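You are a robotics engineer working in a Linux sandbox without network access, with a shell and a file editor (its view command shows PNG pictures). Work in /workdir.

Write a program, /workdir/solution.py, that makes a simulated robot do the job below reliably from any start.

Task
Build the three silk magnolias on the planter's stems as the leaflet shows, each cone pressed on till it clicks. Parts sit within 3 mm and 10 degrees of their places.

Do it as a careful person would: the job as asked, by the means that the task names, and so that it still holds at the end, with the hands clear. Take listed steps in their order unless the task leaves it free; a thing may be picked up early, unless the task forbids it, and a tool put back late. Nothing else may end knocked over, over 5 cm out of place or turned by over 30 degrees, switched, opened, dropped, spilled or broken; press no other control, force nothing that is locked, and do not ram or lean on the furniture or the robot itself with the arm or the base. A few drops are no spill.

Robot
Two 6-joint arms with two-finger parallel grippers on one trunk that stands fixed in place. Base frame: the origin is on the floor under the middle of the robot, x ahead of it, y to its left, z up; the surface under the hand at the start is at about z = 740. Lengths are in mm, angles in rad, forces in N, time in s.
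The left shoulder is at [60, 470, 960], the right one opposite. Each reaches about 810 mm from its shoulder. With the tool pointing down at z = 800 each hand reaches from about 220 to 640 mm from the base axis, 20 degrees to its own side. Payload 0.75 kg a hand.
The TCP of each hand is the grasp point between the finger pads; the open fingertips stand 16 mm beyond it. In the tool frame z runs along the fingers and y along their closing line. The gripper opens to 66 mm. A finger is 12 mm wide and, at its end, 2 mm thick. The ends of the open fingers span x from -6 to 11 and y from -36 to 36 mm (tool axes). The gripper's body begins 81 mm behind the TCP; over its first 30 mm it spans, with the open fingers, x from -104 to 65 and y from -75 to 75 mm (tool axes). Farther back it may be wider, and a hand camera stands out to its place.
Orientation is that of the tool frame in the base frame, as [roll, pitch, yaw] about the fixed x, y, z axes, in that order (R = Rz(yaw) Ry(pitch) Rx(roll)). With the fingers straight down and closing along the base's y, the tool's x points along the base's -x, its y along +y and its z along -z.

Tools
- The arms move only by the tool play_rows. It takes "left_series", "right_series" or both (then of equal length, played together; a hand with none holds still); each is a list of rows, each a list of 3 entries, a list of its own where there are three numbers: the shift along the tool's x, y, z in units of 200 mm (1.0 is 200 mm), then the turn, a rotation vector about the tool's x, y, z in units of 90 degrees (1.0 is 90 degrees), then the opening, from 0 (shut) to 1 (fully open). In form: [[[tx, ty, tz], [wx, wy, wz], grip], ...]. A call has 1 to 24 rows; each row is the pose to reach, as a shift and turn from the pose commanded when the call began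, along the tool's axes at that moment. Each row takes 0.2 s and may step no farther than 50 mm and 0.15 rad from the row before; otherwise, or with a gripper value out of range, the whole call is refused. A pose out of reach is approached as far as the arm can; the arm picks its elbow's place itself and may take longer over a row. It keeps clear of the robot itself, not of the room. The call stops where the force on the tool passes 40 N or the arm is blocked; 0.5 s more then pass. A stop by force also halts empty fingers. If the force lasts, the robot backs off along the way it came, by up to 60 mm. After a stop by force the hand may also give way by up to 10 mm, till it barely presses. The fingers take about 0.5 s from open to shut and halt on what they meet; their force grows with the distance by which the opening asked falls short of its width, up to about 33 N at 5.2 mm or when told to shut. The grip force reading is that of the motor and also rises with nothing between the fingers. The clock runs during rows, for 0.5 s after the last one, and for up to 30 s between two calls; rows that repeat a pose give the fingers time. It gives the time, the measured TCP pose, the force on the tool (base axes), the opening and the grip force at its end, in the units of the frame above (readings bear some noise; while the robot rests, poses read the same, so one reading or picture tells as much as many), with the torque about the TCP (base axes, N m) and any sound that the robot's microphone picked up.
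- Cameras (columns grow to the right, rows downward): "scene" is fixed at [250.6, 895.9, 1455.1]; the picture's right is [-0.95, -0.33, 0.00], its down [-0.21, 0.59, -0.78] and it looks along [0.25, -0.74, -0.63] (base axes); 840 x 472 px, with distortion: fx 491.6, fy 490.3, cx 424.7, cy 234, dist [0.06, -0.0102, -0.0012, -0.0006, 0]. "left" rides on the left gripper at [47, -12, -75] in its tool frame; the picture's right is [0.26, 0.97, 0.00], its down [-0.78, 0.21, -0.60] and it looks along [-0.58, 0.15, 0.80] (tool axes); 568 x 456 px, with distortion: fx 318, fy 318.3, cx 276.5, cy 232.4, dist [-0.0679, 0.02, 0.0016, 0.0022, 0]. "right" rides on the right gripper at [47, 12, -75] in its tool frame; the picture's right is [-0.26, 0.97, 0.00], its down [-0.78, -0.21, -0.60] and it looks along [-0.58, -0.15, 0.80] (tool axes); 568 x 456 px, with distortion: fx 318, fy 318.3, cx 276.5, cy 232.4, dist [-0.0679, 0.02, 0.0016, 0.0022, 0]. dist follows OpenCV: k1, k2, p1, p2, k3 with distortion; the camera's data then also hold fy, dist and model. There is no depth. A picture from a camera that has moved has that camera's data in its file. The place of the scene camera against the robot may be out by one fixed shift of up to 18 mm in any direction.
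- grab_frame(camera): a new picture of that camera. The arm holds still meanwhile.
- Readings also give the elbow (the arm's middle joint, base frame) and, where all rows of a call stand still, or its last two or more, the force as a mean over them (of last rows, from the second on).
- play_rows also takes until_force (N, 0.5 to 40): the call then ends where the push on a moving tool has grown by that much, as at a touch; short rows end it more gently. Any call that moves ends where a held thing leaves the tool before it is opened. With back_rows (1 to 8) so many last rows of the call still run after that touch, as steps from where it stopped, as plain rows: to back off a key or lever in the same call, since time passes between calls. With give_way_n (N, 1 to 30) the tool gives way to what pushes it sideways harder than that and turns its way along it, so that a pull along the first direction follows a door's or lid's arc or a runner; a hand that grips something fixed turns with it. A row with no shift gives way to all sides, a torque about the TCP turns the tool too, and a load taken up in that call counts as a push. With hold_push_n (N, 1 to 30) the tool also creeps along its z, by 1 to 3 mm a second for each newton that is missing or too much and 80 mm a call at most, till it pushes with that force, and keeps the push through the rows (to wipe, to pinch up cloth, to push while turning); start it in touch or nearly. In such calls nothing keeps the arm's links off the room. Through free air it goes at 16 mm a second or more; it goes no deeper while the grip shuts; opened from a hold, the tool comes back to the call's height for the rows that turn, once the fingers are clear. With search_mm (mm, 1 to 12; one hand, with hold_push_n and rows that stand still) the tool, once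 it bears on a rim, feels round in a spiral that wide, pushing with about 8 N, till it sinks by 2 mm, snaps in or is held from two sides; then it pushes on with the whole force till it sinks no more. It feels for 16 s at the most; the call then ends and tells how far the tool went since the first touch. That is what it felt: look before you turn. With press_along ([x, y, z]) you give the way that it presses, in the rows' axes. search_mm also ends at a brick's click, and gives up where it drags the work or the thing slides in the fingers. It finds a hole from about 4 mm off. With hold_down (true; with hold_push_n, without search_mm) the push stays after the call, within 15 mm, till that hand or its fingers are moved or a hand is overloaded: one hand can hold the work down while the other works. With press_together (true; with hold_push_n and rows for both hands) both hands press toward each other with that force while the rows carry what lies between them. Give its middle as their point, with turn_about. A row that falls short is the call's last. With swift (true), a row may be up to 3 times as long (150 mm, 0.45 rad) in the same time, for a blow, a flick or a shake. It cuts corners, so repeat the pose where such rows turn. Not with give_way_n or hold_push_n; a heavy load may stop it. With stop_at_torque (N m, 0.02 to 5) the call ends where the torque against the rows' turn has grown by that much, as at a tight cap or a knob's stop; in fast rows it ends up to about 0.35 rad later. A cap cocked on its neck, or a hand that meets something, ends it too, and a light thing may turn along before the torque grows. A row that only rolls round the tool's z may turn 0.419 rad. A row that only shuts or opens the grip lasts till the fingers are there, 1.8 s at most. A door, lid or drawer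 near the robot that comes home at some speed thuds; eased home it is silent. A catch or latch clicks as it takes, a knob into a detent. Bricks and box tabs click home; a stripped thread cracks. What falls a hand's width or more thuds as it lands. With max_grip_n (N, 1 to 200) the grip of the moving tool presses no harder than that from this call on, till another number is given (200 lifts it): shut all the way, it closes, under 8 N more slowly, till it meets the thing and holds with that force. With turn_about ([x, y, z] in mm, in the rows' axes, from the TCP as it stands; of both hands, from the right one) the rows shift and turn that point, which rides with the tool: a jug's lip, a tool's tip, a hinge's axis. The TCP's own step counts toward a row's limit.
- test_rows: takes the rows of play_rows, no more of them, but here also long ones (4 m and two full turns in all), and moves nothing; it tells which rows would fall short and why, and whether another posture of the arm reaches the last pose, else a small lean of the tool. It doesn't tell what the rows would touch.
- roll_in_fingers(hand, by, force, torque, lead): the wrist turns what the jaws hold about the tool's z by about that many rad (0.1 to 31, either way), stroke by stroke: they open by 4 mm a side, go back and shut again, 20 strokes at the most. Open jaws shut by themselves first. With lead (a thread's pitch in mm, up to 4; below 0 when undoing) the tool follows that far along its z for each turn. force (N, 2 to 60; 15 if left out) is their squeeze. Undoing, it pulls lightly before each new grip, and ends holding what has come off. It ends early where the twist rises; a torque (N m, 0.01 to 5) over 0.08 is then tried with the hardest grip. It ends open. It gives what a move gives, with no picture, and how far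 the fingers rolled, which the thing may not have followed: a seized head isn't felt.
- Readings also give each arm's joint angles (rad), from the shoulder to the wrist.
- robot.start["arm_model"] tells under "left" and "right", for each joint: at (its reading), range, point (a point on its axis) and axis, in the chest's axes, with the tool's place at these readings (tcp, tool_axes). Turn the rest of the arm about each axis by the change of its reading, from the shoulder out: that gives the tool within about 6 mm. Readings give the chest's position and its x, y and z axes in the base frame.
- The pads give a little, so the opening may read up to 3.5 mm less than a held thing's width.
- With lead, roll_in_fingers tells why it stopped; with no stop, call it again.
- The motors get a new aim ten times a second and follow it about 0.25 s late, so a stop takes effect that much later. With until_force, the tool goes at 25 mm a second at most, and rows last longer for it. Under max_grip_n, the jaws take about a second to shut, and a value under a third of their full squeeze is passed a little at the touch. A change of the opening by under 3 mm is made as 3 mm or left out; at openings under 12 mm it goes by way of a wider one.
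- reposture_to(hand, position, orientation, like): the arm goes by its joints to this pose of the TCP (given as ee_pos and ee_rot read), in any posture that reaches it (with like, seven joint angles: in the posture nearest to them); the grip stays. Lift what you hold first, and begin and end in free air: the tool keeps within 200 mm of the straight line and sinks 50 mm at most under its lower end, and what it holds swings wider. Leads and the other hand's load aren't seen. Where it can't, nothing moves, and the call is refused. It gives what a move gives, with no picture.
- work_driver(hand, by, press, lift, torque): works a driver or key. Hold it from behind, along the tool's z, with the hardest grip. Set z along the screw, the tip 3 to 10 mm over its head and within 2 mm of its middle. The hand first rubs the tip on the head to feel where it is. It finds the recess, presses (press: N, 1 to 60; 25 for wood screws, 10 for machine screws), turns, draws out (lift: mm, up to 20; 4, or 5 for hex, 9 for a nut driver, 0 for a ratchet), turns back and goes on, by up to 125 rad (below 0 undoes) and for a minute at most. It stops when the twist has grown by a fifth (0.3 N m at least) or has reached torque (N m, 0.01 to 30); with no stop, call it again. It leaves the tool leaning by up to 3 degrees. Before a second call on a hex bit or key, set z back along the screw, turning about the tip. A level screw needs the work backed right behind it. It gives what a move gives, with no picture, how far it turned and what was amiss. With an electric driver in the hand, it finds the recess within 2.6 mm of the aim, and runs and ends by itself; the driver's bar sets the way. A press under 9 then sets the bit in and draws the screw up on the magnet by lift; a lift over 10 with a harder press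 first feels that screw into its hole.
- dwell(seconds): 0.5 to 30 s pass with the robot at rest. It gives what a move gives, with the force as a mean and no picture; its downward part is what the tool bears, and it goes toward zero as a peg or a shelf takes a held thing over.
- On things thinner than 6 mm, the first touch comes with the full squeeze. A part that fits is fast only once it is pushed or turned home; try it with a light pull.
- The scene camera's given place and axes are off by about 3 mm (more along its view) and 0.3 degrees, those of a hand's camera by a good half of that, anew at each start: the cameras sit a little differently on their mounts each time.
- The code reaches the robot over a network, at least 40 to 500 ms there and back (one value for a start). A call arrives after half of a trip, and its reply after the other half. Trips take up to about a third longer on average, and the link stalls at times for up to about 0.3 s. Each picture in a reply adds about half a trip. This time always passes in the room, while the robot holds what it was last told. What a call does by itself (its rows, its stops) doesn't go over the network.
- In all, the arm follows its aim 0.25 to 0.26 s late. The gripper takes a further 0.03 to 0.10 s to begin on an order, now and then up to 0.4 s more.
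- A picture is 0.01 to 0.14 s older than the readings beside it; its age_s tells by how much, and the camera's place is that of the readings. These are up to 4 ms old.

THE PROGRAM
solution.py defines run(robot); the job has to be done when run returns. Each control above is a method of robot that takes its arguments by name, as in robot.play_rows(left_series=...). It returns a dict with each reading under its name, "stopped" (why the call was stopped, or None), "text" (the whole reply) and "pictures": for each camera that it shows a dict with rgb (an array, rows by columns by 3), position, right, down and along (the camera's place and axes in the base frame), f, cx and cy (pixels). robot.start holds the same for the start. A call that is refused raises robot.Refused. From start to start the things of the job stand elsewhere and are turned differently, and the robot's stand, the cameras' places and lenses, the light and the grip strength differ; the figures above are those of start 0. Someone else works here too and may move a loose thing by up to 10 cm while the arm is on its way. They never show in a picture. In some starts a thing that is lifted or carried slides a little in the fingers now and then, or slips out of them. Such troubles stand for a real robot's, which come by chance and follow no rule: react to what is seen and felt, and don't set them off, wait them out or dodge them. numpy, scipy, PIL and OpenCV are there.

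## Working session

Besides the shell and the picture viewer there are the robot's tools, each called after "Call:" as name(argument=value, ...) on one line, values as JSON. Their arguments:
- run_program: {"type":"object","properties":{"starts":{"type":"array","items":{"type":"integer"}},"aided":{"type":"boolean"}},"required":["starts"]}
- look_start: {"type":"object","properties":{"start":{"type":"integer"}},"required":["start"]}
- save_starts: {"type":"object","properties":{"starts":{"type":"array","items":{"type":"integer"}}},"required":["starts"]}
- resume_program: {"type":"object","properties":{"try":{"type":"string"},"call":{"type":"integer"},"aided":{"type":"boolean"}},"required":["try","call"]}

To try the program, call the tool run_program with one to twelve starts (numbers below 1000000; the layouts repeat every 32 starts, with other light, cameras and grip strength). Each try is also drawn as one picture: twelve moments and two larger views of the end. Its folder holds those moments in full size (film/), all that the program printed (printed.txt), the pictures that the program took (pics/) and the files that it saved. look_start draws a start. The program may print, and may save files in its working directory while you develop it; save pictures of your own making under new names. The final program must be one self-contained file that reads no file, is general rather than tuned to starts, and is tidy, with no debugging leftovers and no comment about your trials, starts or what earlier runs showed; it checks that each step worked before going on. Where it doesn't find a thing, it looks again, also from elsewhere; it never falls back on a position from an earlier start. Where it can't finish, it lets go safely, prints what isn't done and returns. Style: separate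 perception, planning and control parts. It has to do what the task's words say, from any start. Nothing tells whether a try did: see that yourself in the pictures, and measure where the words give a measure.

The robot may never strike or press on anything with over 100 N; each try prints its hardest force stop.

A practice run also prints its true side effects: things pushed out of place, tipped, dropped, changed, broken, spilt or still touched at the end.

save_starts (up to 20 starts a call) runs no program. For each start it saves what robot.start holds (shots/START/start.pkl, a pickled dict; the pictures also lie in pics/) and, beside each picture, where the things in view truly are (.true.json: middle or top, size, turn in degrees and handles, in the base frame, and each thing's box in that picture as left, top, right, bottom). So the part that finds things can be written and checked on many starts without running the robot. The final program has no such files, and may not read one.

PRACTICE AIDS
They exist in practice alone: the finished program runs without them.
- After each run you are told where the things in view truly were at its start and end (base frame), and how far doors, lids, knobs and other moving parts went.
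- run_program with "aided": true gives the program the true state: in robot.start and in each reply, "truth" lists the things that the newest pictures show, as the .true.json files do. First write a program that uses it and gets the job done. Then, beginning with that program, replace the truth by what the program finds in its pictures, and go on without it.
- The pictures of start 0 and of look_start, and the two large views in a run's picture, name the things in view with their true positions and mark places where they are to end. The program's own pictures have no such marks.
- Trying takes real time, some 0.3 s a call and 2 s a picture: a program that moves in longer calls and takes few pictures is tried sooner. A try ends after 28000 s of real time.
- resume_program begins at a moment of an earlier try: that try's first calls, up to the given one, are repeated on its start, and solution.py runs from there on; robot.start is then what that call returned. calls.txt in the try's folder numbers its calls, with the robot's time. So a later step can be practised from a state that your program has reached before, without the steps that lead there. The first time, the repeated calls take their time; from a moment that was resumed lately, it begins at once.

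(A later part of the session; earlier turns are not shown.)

```bash
cd /workdir; cat src/30_parts.py src/32_planter.py
```

```text
# =============================================================================
# Perception: the parts
# =============================================================================

@dataclass(frozen=True)
class Kind:
    name: str
    radius: float       # of the whole part, seen from above
    height: float       # of the whole part as it lies on the table
    hub: float          # the length of its hub, which is what it adds to a stem
    width: float        # between the fingers
    tips: float         # how high over the table the fingertips stay when they take it
    lobes: int          # its leaves or petals
    notch: float = 0.0  # the radius between two lobes
    brim: float = 0.0   # the height of the lobes' outline


LEAF = Kind("leaf pair", 59.0, 12.0, 12.0, 13.0, 4.5, 2, 12.0, 5.0)
WIDE = Kind("wide petal ring", 55.0, 23.0, 12.0, 13.0, 4.5, 6, 44.0, 20.0)
NARROW = Kind("narrow petal ring", 41.0, 32.0, 12.0, 13.0, 4.5, 6, 31.0, 25.0)
STAMEN = Kind("stamen ring", 12.0, 10.0, 10.0, 22.0, 2.0, 0)
CONE = Kind("cone", 13.0, 16.0, 24.0, 15.5, 1.5, 0)
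LAYERS = (LEAF, WIDE, NARROW, STAMEN, CONE)
HOLE_RADIUS = 3.55
CONE_BODY = lathe([(7.25, 0), (7.75, 4), (7.85, 9), (7.5, 14), (5.8, 19), (3.65, 22), (0.7, 24.2)], 14)
CONE_REST = deg(92)         # a cone's lean from upright as it lies
GREENER = (-0.75, 1, 0)


@dataclass(eq=False)
class Part:
    kind: Kind
    pink: bool
    origin: np.ndarray      # the lower mouth of its hole
    axes: np.ndarray        # z runs up its hole, x to the tip of a leaf or petal

    @classmethod
    def lying(cls, kind, pink, middle, yaw):
        if kind is not CONE:
            return cls(kind, pink, np.array([*middle[:2], TABLE]), rot_z(yaw))
        axes = rot_z(yaw) @ rot_y(CONE_REST)
        return cls(kind, pink, np.array([*middle[:2], TABLE + 8]) - 12 * axes[:, 2], axes)

    @property
    def middle(self):
        return self.origin + self.axes[:, 2] * self.kind.hub / 2

    @property
    def yaw(self):
        return bearing(self.axes[:, 2 if self.kind is CONE else 0])

    @property
    def sort(self):
        return self.kind, self.pink

    def __str__(self):
        return ("pink " if self.pink else "") + self.kind.name


@dataclass(eq=False)
class Hole:
    """The hole in a part's hub, as one picture shows it."""
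    view: View
    pixel: np.ndarray
    kind: Kind
    pink: bool

    @property
    def place(self):
        return self.view.camera.at_height(self.pixel, TABLE + self.kind.hub)


def fit_hole(view, centre, axes=np.eye(3)):
    """The middle of a hub's hole near `centre`, in the plane of the hub's top, or None."""
    rim = circle(32)
    fit = fit_outlines([view], lambda v: [Outline(centre + (rim * v[2] + [v[0], v[1], 0]) @ axes.T, (0, -1, 0))],
                       [0, 0, HOLE_RADIUS], [3, 3, 1], reaches=(2.5, 2, 1.5), spacing=2.0)
    if fit.share < 0.7 or fit.tried < 18 or not 2.7 < fit.values[2] < 4.4:
        return None
    return centre + axes @ [fit.values[0], fit.values[1], 0]


def name_hub(view, centre):
    """Tells from the colours round a hole which part it belongs to: (kind, is it pink) or None."""
    def share(test, radius, rise):
        tints = view.tints(centre + circle(48) * radius + UP * rise)
        seen = np.isfinite(tints[0])
        return test(tints)[seen].mean() if seen.sum() >= 14 else np.nan

    if share(is_yellow, 5.5, 0) > 0.7:
        return (STAMEN, False) if share(is_yellow, 22, -10) < 0.3 else None
    if not share(lambda t: (t[1] < 0.13) & (t[2] < -0.24), 5.1, 0) > 0.6:
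        return None
    for test, pink in ((is_pink, True), (is_cream, False)):
        if share(test, 22, -5) > 0.75:
            wide, narrow = share(test, 45, 2), share(test, 45, 20)
            if wide > 0.8:
                return (WIDE, pink) if share(test, 64, 8) < 0.5 else None
            return (NARROW, pink) if narrow < 0.3 and wide < 0.6 else None
    leafy = 0.08 < share(is_green, 38, -6) < 0.5 and share(is_wood, 22, -12) > 0.25
    return (LEAF, False) if leafy else None


def find_holes(view, low=WORK_LOW, high=WORK_HIGH):
    """All hub holes that a picture shows on the table between two corners."""
    grid = level_grid(low, high, 1.0, TABLE + 11.5)
    light = cv2.GaussianBlur(view.tints(grid)[0], (5, 5), 0.7)
    ring = np.min([np.roll(light, step, (0, 1)) for step in np.round(circle(12)[:, :2] * 5.1).astype(int)], 0)
    depth = np.nan_to_num(ring - light)
    holes = []
    for centre in grid[(depth > 0.4) & (depth == ndimage.maximum_filter(depth, 7))]:
        distance, steepness = view.facing(centre)
        centre = fit_hole(view, centre) if distance < 540 and steepness > 0.66 else None
        named = None if centre is None else name_hub(view, centre)
        if named:
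            holes.append(Hole(view, view.camera.project(centre), *named))
    return holes


def find_turn(views, part):
    """How far the lobes that the pictures show are turned about the part's z from its x,
    and how well they match the outline (1 at best)."""
    kind = part.kind
    angles = np.arange(360) * np.pi / 180
    radii = np.linspace(max(kind.notch - 2, 24), kind.radius + 2, 12)[:, None]
    points = part.origin + (radii[..., None] * heading(angles) + UP * kind.brim) @ part.axes.T
    test = is_green if kind is LEAF else is_pink if part.pink else is_cream
    votes = np.array([np.where(np.isfinite(tints[0]), 2.0 * test(tints) - 1, 0)
                      for tints in (view.tints(points) for view in views)])
    across = wrap(angles, 2 * np.pi / kind.lobes) / min(np.pi / kind.lobes, deg(25 if kind is LEAF else 30))
    edge = kind.notch + (kind.radius - kind.notch) * np.sqrt(np.maximum(1 - across ** 2, 0))
    pattern = np.tanh((edge - radii) / 2)
    match = np.fft.irfft(np.fft.rfft(votes.sum(0)) * np.conj(np.fft.rfft(pattern))).sum(0)
    match = ndimage.gaussian_filter1d(match, 1.5, mode="wrap")
    return wrap(angles[np.argmax(match)], 2 * np.pi / kind.lobes), match.max() / max(abs(votes).sum(), 1200)


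def find_green_spots(view, low=WORK_LOW, high=WORK_HIGH):
    """Where a picture shows something green of a cone's size on the bare table."""
    grid = level_grid(low, high, 1.5, TABLE + 8)
    labels, _ = ndimage.label(ndimage.binary_opening(is_green(view.tints(grid)), iterations=2))
    spots = []
    for k, box in enumerate(ndimage.find_objects(labels)):
        cells = grid[box][labels[box] == k + 1]
        middle = cells.mean(0)
        distance, steepness = view.facing(middle)
        around = view.tints(middle + circle(24) * 19)
        if (80 < len(cells) < 290 and np.linalg.norm(cells - middle, axis=1).max() < 19
                and distance < 540 and steepness > 0.62
                and is_wood(around).mean() > 0.45 and is_green(around).mean() < 0.1):
            spots.append(middle)
    return spots


def fit_cone(views, middle):
    """The lying cone near `middle`, or None."""
    def model(values):
        cone = Part.lying(CONE, False, values, values[2])
        return [Outline(cone.origin + CONE_BODY @ cone.axes.T, GREENER)]

    fits = [fit_outlines(views, model, [*middle[:2], yaw], [3, 3, 0.6], (5, 3, 2, 2), 2.0, 3.0)
            for yaw in np.arange(6) * np.pi / 3]
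    best = max(fits, key=lambda fit: fit.found)
    return Part.lying(CONE, False, best.values, best.values[2]) if best.share > 0.55 and best.found > 15 else None


# =============================================================================
# Perception: the planter
# =============================================================================

STEMS = (-1, 0, 1)


@dataclass
class Planter:
    """Its place and turn, and the parts on each of its stems."""
    pose: np.ndarray        # x, y, yaw
    stacks: dict = field(default_factory=lambda: {stem: [] for stem in STEMS})

    BOX = (140.0, 42.5, 57.0)       # half length, half width, height
    SOIL = (131.9, 34.35, 56.2)
    PIN_LENGTH = 55.0

    def collar(self, stem):
        return (np.array([*self.pose[:2], TABLE + (115.0 if stem else 160.0)])
                + 124.0 * stem * heading(self.pose[2]))

    def tip(self, stem):
        return self.collar(stem) + UP * self.PIN_LENGTH

    def seat(self, stem):
        """Where the next part on this stem comes to rest."""
        return self.collar(stem) + UP * sum(part.kind.hub for part in self.stacks[stem])

    def pin_outline(self, stem, shift=(0.0, 0.0)):
        bare = self.tip(stem)[2] - self.seat(stem)[2] - 1
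        return Outline(self.tip(stem) + [*shift, 0] + lathe([(3.0, -bare), (3.0, -2.6), (1.9, 0.0)]))

    def soil_outline(self):
        corners = np.array([[1, 1, 1], [1, -1, 1], [-1, -1, 1], [-1, 1, 1]]) * self.SOIL
        return Outline([*self.pose[:2], TABLE] + corners @ rot_z(self.pose[2]).T, (-0.5, 0, -0.5), self.shows)

    def shows(self, view, points):
        """Which points the flowers leave in view."""
        clear = np.ones(points.shape[:-1], bool)
        for stem, stack in self.stacks.items():
            if stack:
                middle = self.collar(stem) + UP * 25
                rays = unit(points - view.camera.origin)
                clear &= np.linalg.norm(np.cross(rays, middle - view.camera.origin), axis=-1) > 55
        return clear

    def fit(self, views, reaches):
        """Fits the pose to the edges of the soil."""
        return fit_outlines(views, lambda pose: [Planter(pose, self.stacks).soil_outline()],
                            self.pose, [10, 10, 0.1], reaches)

    def fit_pin(self, views, stem):
        """Fits how far a stem's pin stands from where it is expected."""
        return fit_outlines(views, lambda shift: [self.pin_outline(stem, shift)], [0, 0], [3, 3],
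                            (6, 4, 3, 2), 2.0, 5.0)


def seek_planter(views):
    """The rough pose (x, y, yaw) of the oblong of dark soil."""
    step = 4.0
    grid = level_grid(WORK_LOW, WORK_HIGH, step, TABLE + Planter.SOIL[2])
    tints = np.stack([view.tints(grid) for view in views], 1)
    soil = (is_green(tints).sum(0) - is_wood(tints).sum(0)) / (np.isfinite(tints[0]).sum(0) + 0.5)
    cells = level_grid((-144, -144), (145, 145), step, 0.0)
    best = (-np.inf, None)
    for yaw in deg(np.arange(0, 180, 3)):
        inside = (abs(cells @ rot_z(yaw))[..., :2] < Planter.SOIL[:2]).all(-1)
        score = cv2.filter2D(soil, -1, inside / inside.sum(), borderType=cv2.BORDER_CONSTANT)
        if score.max() > best[0]:
            best = score.max(), np.array([*grid.reshape(-1, 3)[np.argmax(score), :2], yaw])
    return best[1]
```

```bash
cd /workdir; cat src/35_calibrate.py src/40_scene.py src/50_plan.py
```

```text
# =============================================================================
# Perception: calibrating the arms on the holes that they see
# =============================================================================

def adjust(mounts, groups, tolerance=0.5):
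    """Fits the arms' errors so that all sightings in a group meet in one point over the table."""
    holes = [hole for group in groups for hole in group]
    index = np.repeat(np.arange(len(groups)), [len(group) for group in groups])
    points = np.array([np.mean([hole.place for hole in group], axis=0) for group in groups])
    readings = np.array([hole.view.reading for hole in holes])
    rays = np.array([hole.view.camera.ray(hole.pixel) @ hole.view.camera.axes for hole in holes])
    owned = [np.array([hole.view.mount is mount for hole in holes]) for mount in mounts]
    size = len(Mount.LEEWAY)
    leeway = np.r_[np.tile(Mount.LEEWAY, len(mounts)), np.full(2 * len(groups), 100.0)]

    def misses(shift=0.0):
        local = np.zeros((len(holes), 3))
        for mount, own in zip(mounts, owned):
            origins, axes = mount.camera_pose(readings[own])
            local[own] = turn(np.swapaxes(axes, 1, 2), points[index[own]] + shift - origins)
        return 318 * (local[:, :2] / local[:, 2:] - rays[:, :2] / rays[:, 2:])

    for _ in range(3):
        miss = misses()
        slopes = np.zeros((len(holes), 2, len(leeway)))
        for k in range(size * len(mounts)):
            errors = mounts[k // size].errors
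            errors[k % size] += 1e-3 * leeway[k]
            slopes[:, :, k] = (misses() - miss) * 1e3
            errors[k % size] -= 1e-3 * leeway[k]
        for k in range(2):
            columns = size * len(mounts) + 2 * index + k
            slopes[np.arange(len(holes)), :, columns] = (misses(0.1 * np.eye(3)[k]) - miss) * 1e3
        weights = 12 / tolerance / (1 + (miss ** 2).sum(1) / tolerance ** 2)
        values = np.r_[np.ravel([mount.errors for mount in mounts]), np.zeros(2 * len(groups))] / leeway
        slopes, weights = slopes.reshape(-1, len(leeway)), np.repeat(weights, 2)
        step = -leeway * np.linalg.solve((slopes.T * weights) @ slopes + np.eye(len(leeway)),
                                         (slopes.T * weights) @ miss.ravel() + values)
        for k, mount in enumerate(mounts):
            mount.errors += step[k * size:(k + 1) * size]
        points[:, :2] += step[size * len(mounts):].reshape(-1, 2)
    return np.linalg.norm(misses(), axis=1)


def group_holes(holes, gate):
    """Sorts sightings into groups that seem to show the same part."""
    sorts = {sort: 1000.0 * k for k, sort in enumerate({(h.kind, h.pink) for h in holes})}
    keys = [[*hole.place[:2], sorts[hole.kind, hole.pink]] for hole in holes]
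    labels = fclusterdata(keys, gate, "distance", method="average")
    return [[hole for hole, own in zip(holes, labels) if own == label] for label in np.unique(labels)]


# =============================================================================
# Perception: the whole scene
# =============================================================================

class Ground:
    """Where the table is bare, and how high whatever else there is may stand."""

    STEP = 5.0
    CLUTTER = 25.0      # the height granted to unknown things
    SLOPE = 2.5         # of the leaflet, which leans back from its lower edge

    def __init__(self):
        self.grid = level_grid(WORK_LOW, WORK_HIGH, self.STEP, TABLE)
        self.wood = np.zeros(self.grid.shape[:2], bool)
        self.known = self.wood.copy()
        self._derive()

    def add_views(self, views):
        for view in views:
            wood = is_wood(view.tints(self.grid)) & (view.facing(self.grid)[1] > 0.45)
            self.wood |= ndimage.binary_opening(wood, np.ones((4, 4)))
        self._derive()

    def add_blocks(self, blocks):
        """Notes that the table is hidden by known things only round these blocks."""
        self.known |= (block_distances(self.grid, blocks) < 15).any(-1)
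        self._derive()

    def _derive(self):
        foreign = ndimage.binary_opening(np.pad(~(self.wood | self.known), 3, "edge"), np.ones((3, 3)))
        foreign = foreign[3:-3, 3:-3]
        self.level = ~foreign & ndimage.binary_fill_holes(ndimage.binary_closing(self.wood, np.ones((3, 3))))
        flanked = (self.wood.cumsum(1) > 0) & (self.wood[:, ::-1].cumsum(1)[:, ::-1] > 0)
        behind = foreign & (flanked | ~self.wood.any(1, keepdims=True)) & (self.grid[..., 0] > 640)
        behind[-1] = True
        labels, _ = ndimage.label(ndimage.binary_opening(np.pad(behind, 6, "edge"), np.ones((7, 7)))[6:-6, 6:-6])
        leaflet = np.isin(labels, labels[-1][labels[-1] > 0])
        rise = self.SLOPE * self.STEP * np.cumsum(leaflet, axis=0)
        self.height = TABLE + ndimage.maximum_filter(np.maximum(self.CLUTTER * foreign, rise), 3)

    def cells(self, points):
        index = np.round((points[..., :2] - WORK_LOW) / self.STEP).astype(int)
        return tuple(np.moveaxis(np.clip(index, 0, np.array(self.wood.shape) - 1), -1, 0))


def block_distances(points, blocks):
    """Level distances from points to upright blocks with round corners, each given as
    (x, y, yaw, half length, half width, corner radius, top)."""
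    x, y, yaw, length, width, radius, _ = np.array(blocks, np.float32).T
    dx, dy = (points[..., k, None].astype(np.float32) - at for k, at in enumerate((x, y)))
    along = abs(dx * np.cos(yaw) + dy * np.sin(yaw)) - length
    across = abs(dy * np.cos(yaw) - dx * np.sin(yaw)) - width
    return np.hypot(np.maximum(along, 0), np.maximum(across, 0)) - radius


def part_block(part):
    top = part.origin[2] + part.kind.height if part.axes[2, 2] > 0.7 and part.kind is not CONE else part.middle[2] + 12
    radius = {LEAF: 16.5, CONE: 8.0}.get(part.kind, part.kind.radius)
    return (*part.middle[:2], part.yaw, part.kind.radius - radius, 0.0, radius, top)


def planter_blocks(planter, without_stem=None):
    x, y, yaw = planter.pose
    blocks = [(x, y, yaw, *planter.BOX[:2], 0.0, TABLE + planter.BOX[2])]
    for stem in STEMS:
        if stem:
            blocks.append((*(planter.collar(stem) - 22 * stem * heading(yaw))[:2], yaw, 22.0, 0.0, 4.0, TABLE + 95))
        if stem != without_stem:
            blocks.append((*planter.tip(stem)[:2], 0.0, 0.0, 0.0, 8.0, planter.tip(stem)[2]))
            blocks.extend(part_block(part) for part in planter.stacks[stem])
    return blocks


class Scene:
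    """Where everything is, as far as the pictures have shown."""

    def __init__(self):
        self.loose = []         # the parts that lie about
        self.planter = None
        self.ground = Ground()

    def blocks(self, without_part=None, without_stem=None):
        return ([part_block(part) for part in self.loose if part is not without_part]
                + (planter_blocks(self.planter, without_stem) if self.planter else []))


# =============================================================================
# Planning: room for the arm
# =============================================================================

# Balls that cover the hand, as (x, y, z, radius) in tool axes; a finger's y counts from its inner face.
FINGER_BALLS = np.array([[-3.5, 1, 14, 3.5], [3.5, 1, 14, 3.5], [-2, 4, 4, 6], [4, 4, 4, 6], [0, 7, -10, 9],
                         [7, 7, -10, 9], [4, 12, -28, 14], [14, 12, -28, 14], [8, 18, -50, 20],
                         [22, 18, -50, 20], [10, 22, -70, 24]])
BODY_BALLS = np.array([[50, 14, -84, 29], [0, 52, -102, 30], [0, 20, -102, 30], [-45, 5, -105, 28],
                       [-82, 3, -102, 27], [-98, 15, -87, 12], [-98, 15, -117, 12], [-75, 15, -87, 12],
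                       [0, 8, -145, 45], [0, 3, -200, 44]])
FOREARM_RADIUS = 38.0


class Room:
    """Tells how far the arm stays from everything."""

    def __init__(self, scene, without_part=None, without_stem=None):
        self.blocks = np.array(scene.blocks(without_part, without_stem) or [[0.0] * 7])
        self.ground = scene.ground

    def clearance(self, chain, q, opening, load=None):
        """The least gap for each posture in q (n, 6); `load` adds balls in tool axes."""
        half = np.concatenate([FINGER_BALLS + [0, opening / 2, 0, 0], BODY_BALLS])
        balls = np.concatenate([half, half * [1, -1, 1, 1]] + ([] if load is None else [load]))
        elbow, wrist, position, axes = chain.links(q)
        forearm = wrist[:, None] + (elbow - wrist)[:, None] * np.linspace(0.15, 0.75, 5)[:, None]
        centres = np.concatenate([position[:, None] + balls[:, :3] @ np.swapaxes(axes, 1, 2), forearm], 1)
        radii = np.r_[balls[:, 3], [FOREARM_RADIUS] * 5]
        over_ground = centres[..., 2] - self.ground.height[self.ground.cells(centres)] - radii
        fingertips = np.r_[balls[:, 2] > 0, [False] * 5]
        gaps = (over_ground + 20 * fingertips).min(1)
        for block in self.blocks:
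            near = centres[..., 2] - radii < block[6] + 30
            if near.any():
                beside = block_distances(centres[near], [block])[:, 0]
                above = centres[near][:, 2] - block[6]
                distances = np.full(near.shape, 99.0)
                distances[near] = np.hypot(np.maximum(beside, 0), np.maximum(above, 0))
                gaps = np.minimum(gaps, np.where(near, distances - radii, 30).min(1))
        return gaps


def find_route(chain, room, start, goal, opening, load=None):
    """Postures that lead from start to goal, straight in joint space, well clear of everything."""
    def detours(q):
        position, axes = chain.forward(q)
        back = unit((chain.shoulder - position) * [1, 1, 0])
        options = np.array([chain.inverse(position + back * retreat + UP * max(height - position[2], 0), axes)
                            for retreat in (0, 60, 160) for height in (0, 900, 1010, 1050)])
        return np.unique(options[joint_margin(options) > -0.03], axis=0)

    def travel(a, b):
        return abs((b - a) * [600, 600, 400, 150, 200, 120]).max(-1)

    def leg(a, b):
        steps = np.linspace(a, b, int(travel(a, b) / 14) + 2)
        return room.clearance(chain, steps, opening, load), np.linspace(0, travel(a, b), len(steps))

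    def end_leg(end, via):
        """Near its ends a route may be as tight as the end itself."""
        gaps, run = leg(end, via)
        return (gaps - np.minimum(gaps[0] - 2 + 0.1 * run, wanted)).min()

    for wanted in (22.0, 10.0, 3.0):
        outs, ins = ([via for via in [end, *detours(end)] if end_leg(end, via) >= 0] for end in (start, goal))
        pairs = sorted(((a, b) for a in outs for b in ins),
                       key=lambda ab: travel(start, ab[0]) + travel(*ab) + travel(ab[1], goal))
        for a, b in pairs:
            gaps, run = leg(a, b)
            needed = np.minimum(np.minimum(gaps[0] + 0.1 * run, gaps[-1] + 0.1 * run[::-1]) - 2, wanted)
            if (gaps >= needed).all():
                route = [start, a, b, goal]
                return [q for last, q in zip(route, route[1:]) if travel(last, q) > 1] or [goal]
    return None


# =============================================================================
# Planning: how to take a part and bring it to its stem
# =============================================================================

AZIMUTHS = deg(np.arange(0, 360, 5.0))
TILTS = deg(np.arange(-50, 46, 5.0))
PAD = np.array([0.0, 0.0, 10.0])        # the point between the pads that is set on a part's axis
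HOVER = 55.0                            # of the hand over a part on the table
PIN_HOVER = 18.0                        # of a held part over a pin's tip
SLACK = 8.0                             # the fingers' opening beyond a part's width


def grasp_pose(part, azimuth, tilt):
    """The tool pose(s) for taking a part, with the hand's azimuth counted from the part's yaw."""
    axes = hand_axes(part.yaw + azimuth, tilt)
    rise = part.kind.tips + 6 * (abs(np.sin(tilt)) + np.cos(tilt))
    floor = part.middle[2] - (8 if part.kind is CONE else part.kind.hub / 2)
    point = np.array([*part.middle[:2], floor]) + UP * np.asarray(rise)[..., None]
    return point - axes @ PAD, axes


def opening_for(kind, azimuth):
    return kind.width + SLACK + (10 * abs(np.sin(azimuth)) if kind is CONE else 0)


@dataclass
class Hold:
    """How a part sits in the hand: its origin and axes in the tool's axes."""
    part: Part
    origin: np.ndarray
    axes: np.ndarray

    @classmethod
    def of(cls, part, position, axes):
        inward = np.swapaxes(axes, -1, -2)
        return cls(part, turn(inward, part.origin - position), inward @ part.axes)

    def hand_pose(self, origin, axes):
        """The tool pose that gives the part this pose."""
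        tool = axes @ np.swapaxes(self.axes, -1, -2)
        return origin - turn(tool, self.origin), tool

    def part_at(self, position, axes):
        return Part(self.part.kind, self.part.pink, position + axes @ self.origin, axes @ self.axes)

    def balls(self):
        kind = self.part.kind
        rim = circle(2 if kind is LEAF else 10) * max(kind.radius - 14, 0) + UP * (kind.brim or kind.hub / 2)
        points = np.concatenate([rim, rim * [0.5, 0.5, 0.6]])
        return np.c_[self.origin + points @ self.axes.T, np.full(len(points), 16.0)]


@dataclass
class Move:
    """One arm takes a part and brings it to a stem, or to a spot on the table."""
    side: str
    azimuth: float          # of the hand as it takes the part, counted from the part's yaw
    tilt: float
    goal: Part              # the part as it is to end
    stem: int = None
    cost: float = 0.0


def stem_axes(kind, azimuth):
    """A part's axes on a stem, for a hand of this azimuth that took it along its yaw."""
    return rot_z(azimuth + np.pi) if kind is CONE else rot_z(azimuth)


def cheapest(costs):
    return np.unravel_index(np.argmin(costs), costs.shape)


class Planner:
    """Searches hand poses on a grid of arms, tilts and azimuths."""

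    RELAY_COST = 4.0

    def __init__(self, scene, chains):
        self.scene, self.chains = scene, chains

    def pose_costs(self, room, opening, positions, axes, rises):
        """The cost (side, ...) of hand poses that must be good at each of the rises."""
        costs = np.full((len(SIDES),) + positions.shape[:-1], np.inf)
        for side, out in zip(SIDES, costs):
            chain = self.chains[side]
            q = np.array([chain.inverse(positions + UP * rise, axes) for rise in rises])
            margin = joint_margin(q).min(0)
            usable = (margin > 0) & (np.ptp(q, axis=0).max(-1) < 1.0)
            if usable.any():
                gap = np.min([room.clearance(chain, level[usable], opening) for level in q], axis=0)
                out[usable] = np.where(gap > 0, 4 * np.exp(-np.maximum(gap, 0) / 5) + 0.4 * abs(q[0][usable][:, 3])
                                       + 1.5 * np.exp(-margin[usable] / 0.08), np.inf)
        return costs

    def table_costs(self, part, room):
        """The cost (side, tilt, azimuth from the part's yaw) of taking or leaving a lying part."""
        positions, axes = grasp_pose(part, *np.meshgrid(AZIMUTHS, TILTS))
        costs = self.pose_costs(room, opening_for(part.kind, 1.0), positions, axes, (0.0, HOVER))
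        return costs + (TILTS[:, None] / deg(40)) ** 4

    def stem_costs(self, part, stem):
        """The cost (side, tilt on the table, azimuth from the planter's yaw) of threading a part.

        The camera is to be on top there, looking down the part's hole."""
        planter = self.scene.planter
        azimuths, tilts = np.meshgrid(AZIMUTHS, TILTS)
        hold = Hold.of(part, *grasp_pose(part, 0 * azimuths, tilts))
        positions, axes = hold.hand_pose(planter.seat(stem), stem_axes(part.kind, planter.pose[2] + azimuths))
        lift = planter.tip(stem)[2] - planter.seat(stem)[2] + PIN_HOVER
        costs = self.pose_costs(Room(self.scene, part, stem), opening_for(part.kind, 0.0), positions, axes, (0.0, lift))
        if part.kind is CONE:
            return costs + np.where(tilts < deg(-32), ((tilts + deg(46)) / deg(8)) ** 2, np.inf)
        return costs + np.where(tilts > deg(12), ((tilts - deg(28)) / deg(14)) ** 2, np.inf)

    def _last_leg(self, kind, stem_costs):
        """The cost (side, tilt, azimuth from the part's yaw) of going on to the stem from each grasp,
        and the index of the hand's azimuth at the stem."""
        count = len(AZIMUTHS)
        shifts = np.arange(count)[:, None] + np.arange(0, count, count // (kind.lobes or count))
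        options = stem_costs[..., shifts % count]
        if kind is CONE:
            options[:, :, 1:] = np.inf
        return options.min(-1), (shifts % count)[np.arange(count), options.argmin(-1)]

    def direct(self, part, stem):
        """The move that brings a part to a stem in one go, or None."""
        onward, arrival = self._last_leg(part.kind, self.stem_costs(part, stem))
        costs = self.table_costs(part, Room(self.scene, part)) + onward
        best = side, tilt, azimuth = cheapest(costs)
        if np.isinf(costs[best]):
            return None
        planter = self.scene.planter
        axes = stem_axes(part.kind, planter.pose[2] + AZIMUTHS[arrival[best]] - AZIMUTHS[azimuth])
        goal = Part(part.kind, part.pink, planter.seat(stem), axes)
        return Move(SIDES[side], AZIMUTHS[azimuth], TILTS[tilt], goal, stem, costs[best])

    def free_spots(self, part, shunned=()):
        """Places on the bare table, and for each the yaws at which the part has room to lie there."""
        ground, kind = self.scene.ground, part.kind
        spots = level_grid((290, -340), (640, 470), 15.0, TABLE).reshape(-1, 3)
        radius = 16.5 if kind is LEAF else kind.radius
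        discs = spots[:, None, None] + heading(AZIMUTHS[::3, None]) * np.linspace(-1, 1, 5)[:, None] * (kind.radius - radius)
        gaps = block_distances(discs, [*self.scene.blocks(part), *shunned]).min(-1)
        inland = ndimage.distance_transform_edt(ground.level)[ground.cells(discs)] * ground.STEP
        gaps = np.minimum(gaps, inland - 10).min(-1).repeat(3, axis=1) - radius
        usable = gaps.max(1) > 10
        return spots[usable], gaps[usable]

    def relay(self, part, stem=None, shunned=()):
        """The move that lays a part where it is out of the way and, if a stem is given,
        from where it can be brought to that stem; or None."""
        room, count = Room(self.scene, part), len(AZIMUTHS)
        taking = self.table_costs(part, room)
        if part.kind is CONE:
            taking += 6 * np.sin(AZIMUTHS) ** 2 + 6 * np.sin(2 * AZIMUTHS) ** 2
        onward = np.zeros_like(taking) if stem is None else self._last_leg(part.kind, self.stem_costs(part, stem))[0]
        spots, gaps = self.free_spots(part, shunned)
        if np.isinf(taking.min()) or np.isinf(onward.min()) or not len(spots):
            return None

        def strain(costs):
            reach = np.array([np.linalg.norm((spots - SHOULDER[side])[:, :2], axis=1) for side in SIDES])
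            return (costs.min((1, 2))[:, None] + (np.maximum(reach - 560, 0) / 80) ** 2).min(0)

        guess = (strain(taking) + strain(onward) + 4 * np.exp(-gaps.max(1) / 25)
                 + np.linalg.norm(spots - part.middle, axis=1) / 500)
        turned = (np.arange(count)[:, None] + np.arange(count)) % count
        best = None
        for attempt in range(40):
            k = np.argmin(guess)
            if np.isinf(guess[k]) or (best and attempt >= 8):
                break
            guess[np.linalg.norm(spots - spots[k], axis=1) < 25] = np.inf
            there = self.table_costs(Part.lying(part.kind, part.pink, spots[k], 0.0), room)[..., turned]
            first, second = there + taking[:, :, None], there + onward[:, :, None]
            costs = (first.min((0, 1, 3)) + second.min((0, 1, 3)) + self.RELAY_COST
                     + np.where(gaps[k] > 10, 4 * np.exp(-gaps[k] / 15), np.inf))
            yaw = np.argmin(costs)
            if costs[yaw] < (best.cost if best else np.inf):
                side, tilt, azimuth = cheapest(first[:, :, yaw])
                goal = Part.lying(part.kind, part.pink, spots[k], AZIMUTHS[yaw])
                best = Move(SIDES[side], AZIMUTHS[azimuth], TILTS[tilt], goal, None, costs[yaw])
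        return best

    def move_for(self, part, stem):
        """The next move on a part's way to a stem, or None."""
        direct = self.direct(part, stem)
        if direct and direct.cost < 7:
            return direct
        moves = [move for move in (direct, self.relay(part, stem)) if move]
        return min(moves, key=lambda move: move.cost + (move.stem is None), default=None)
```

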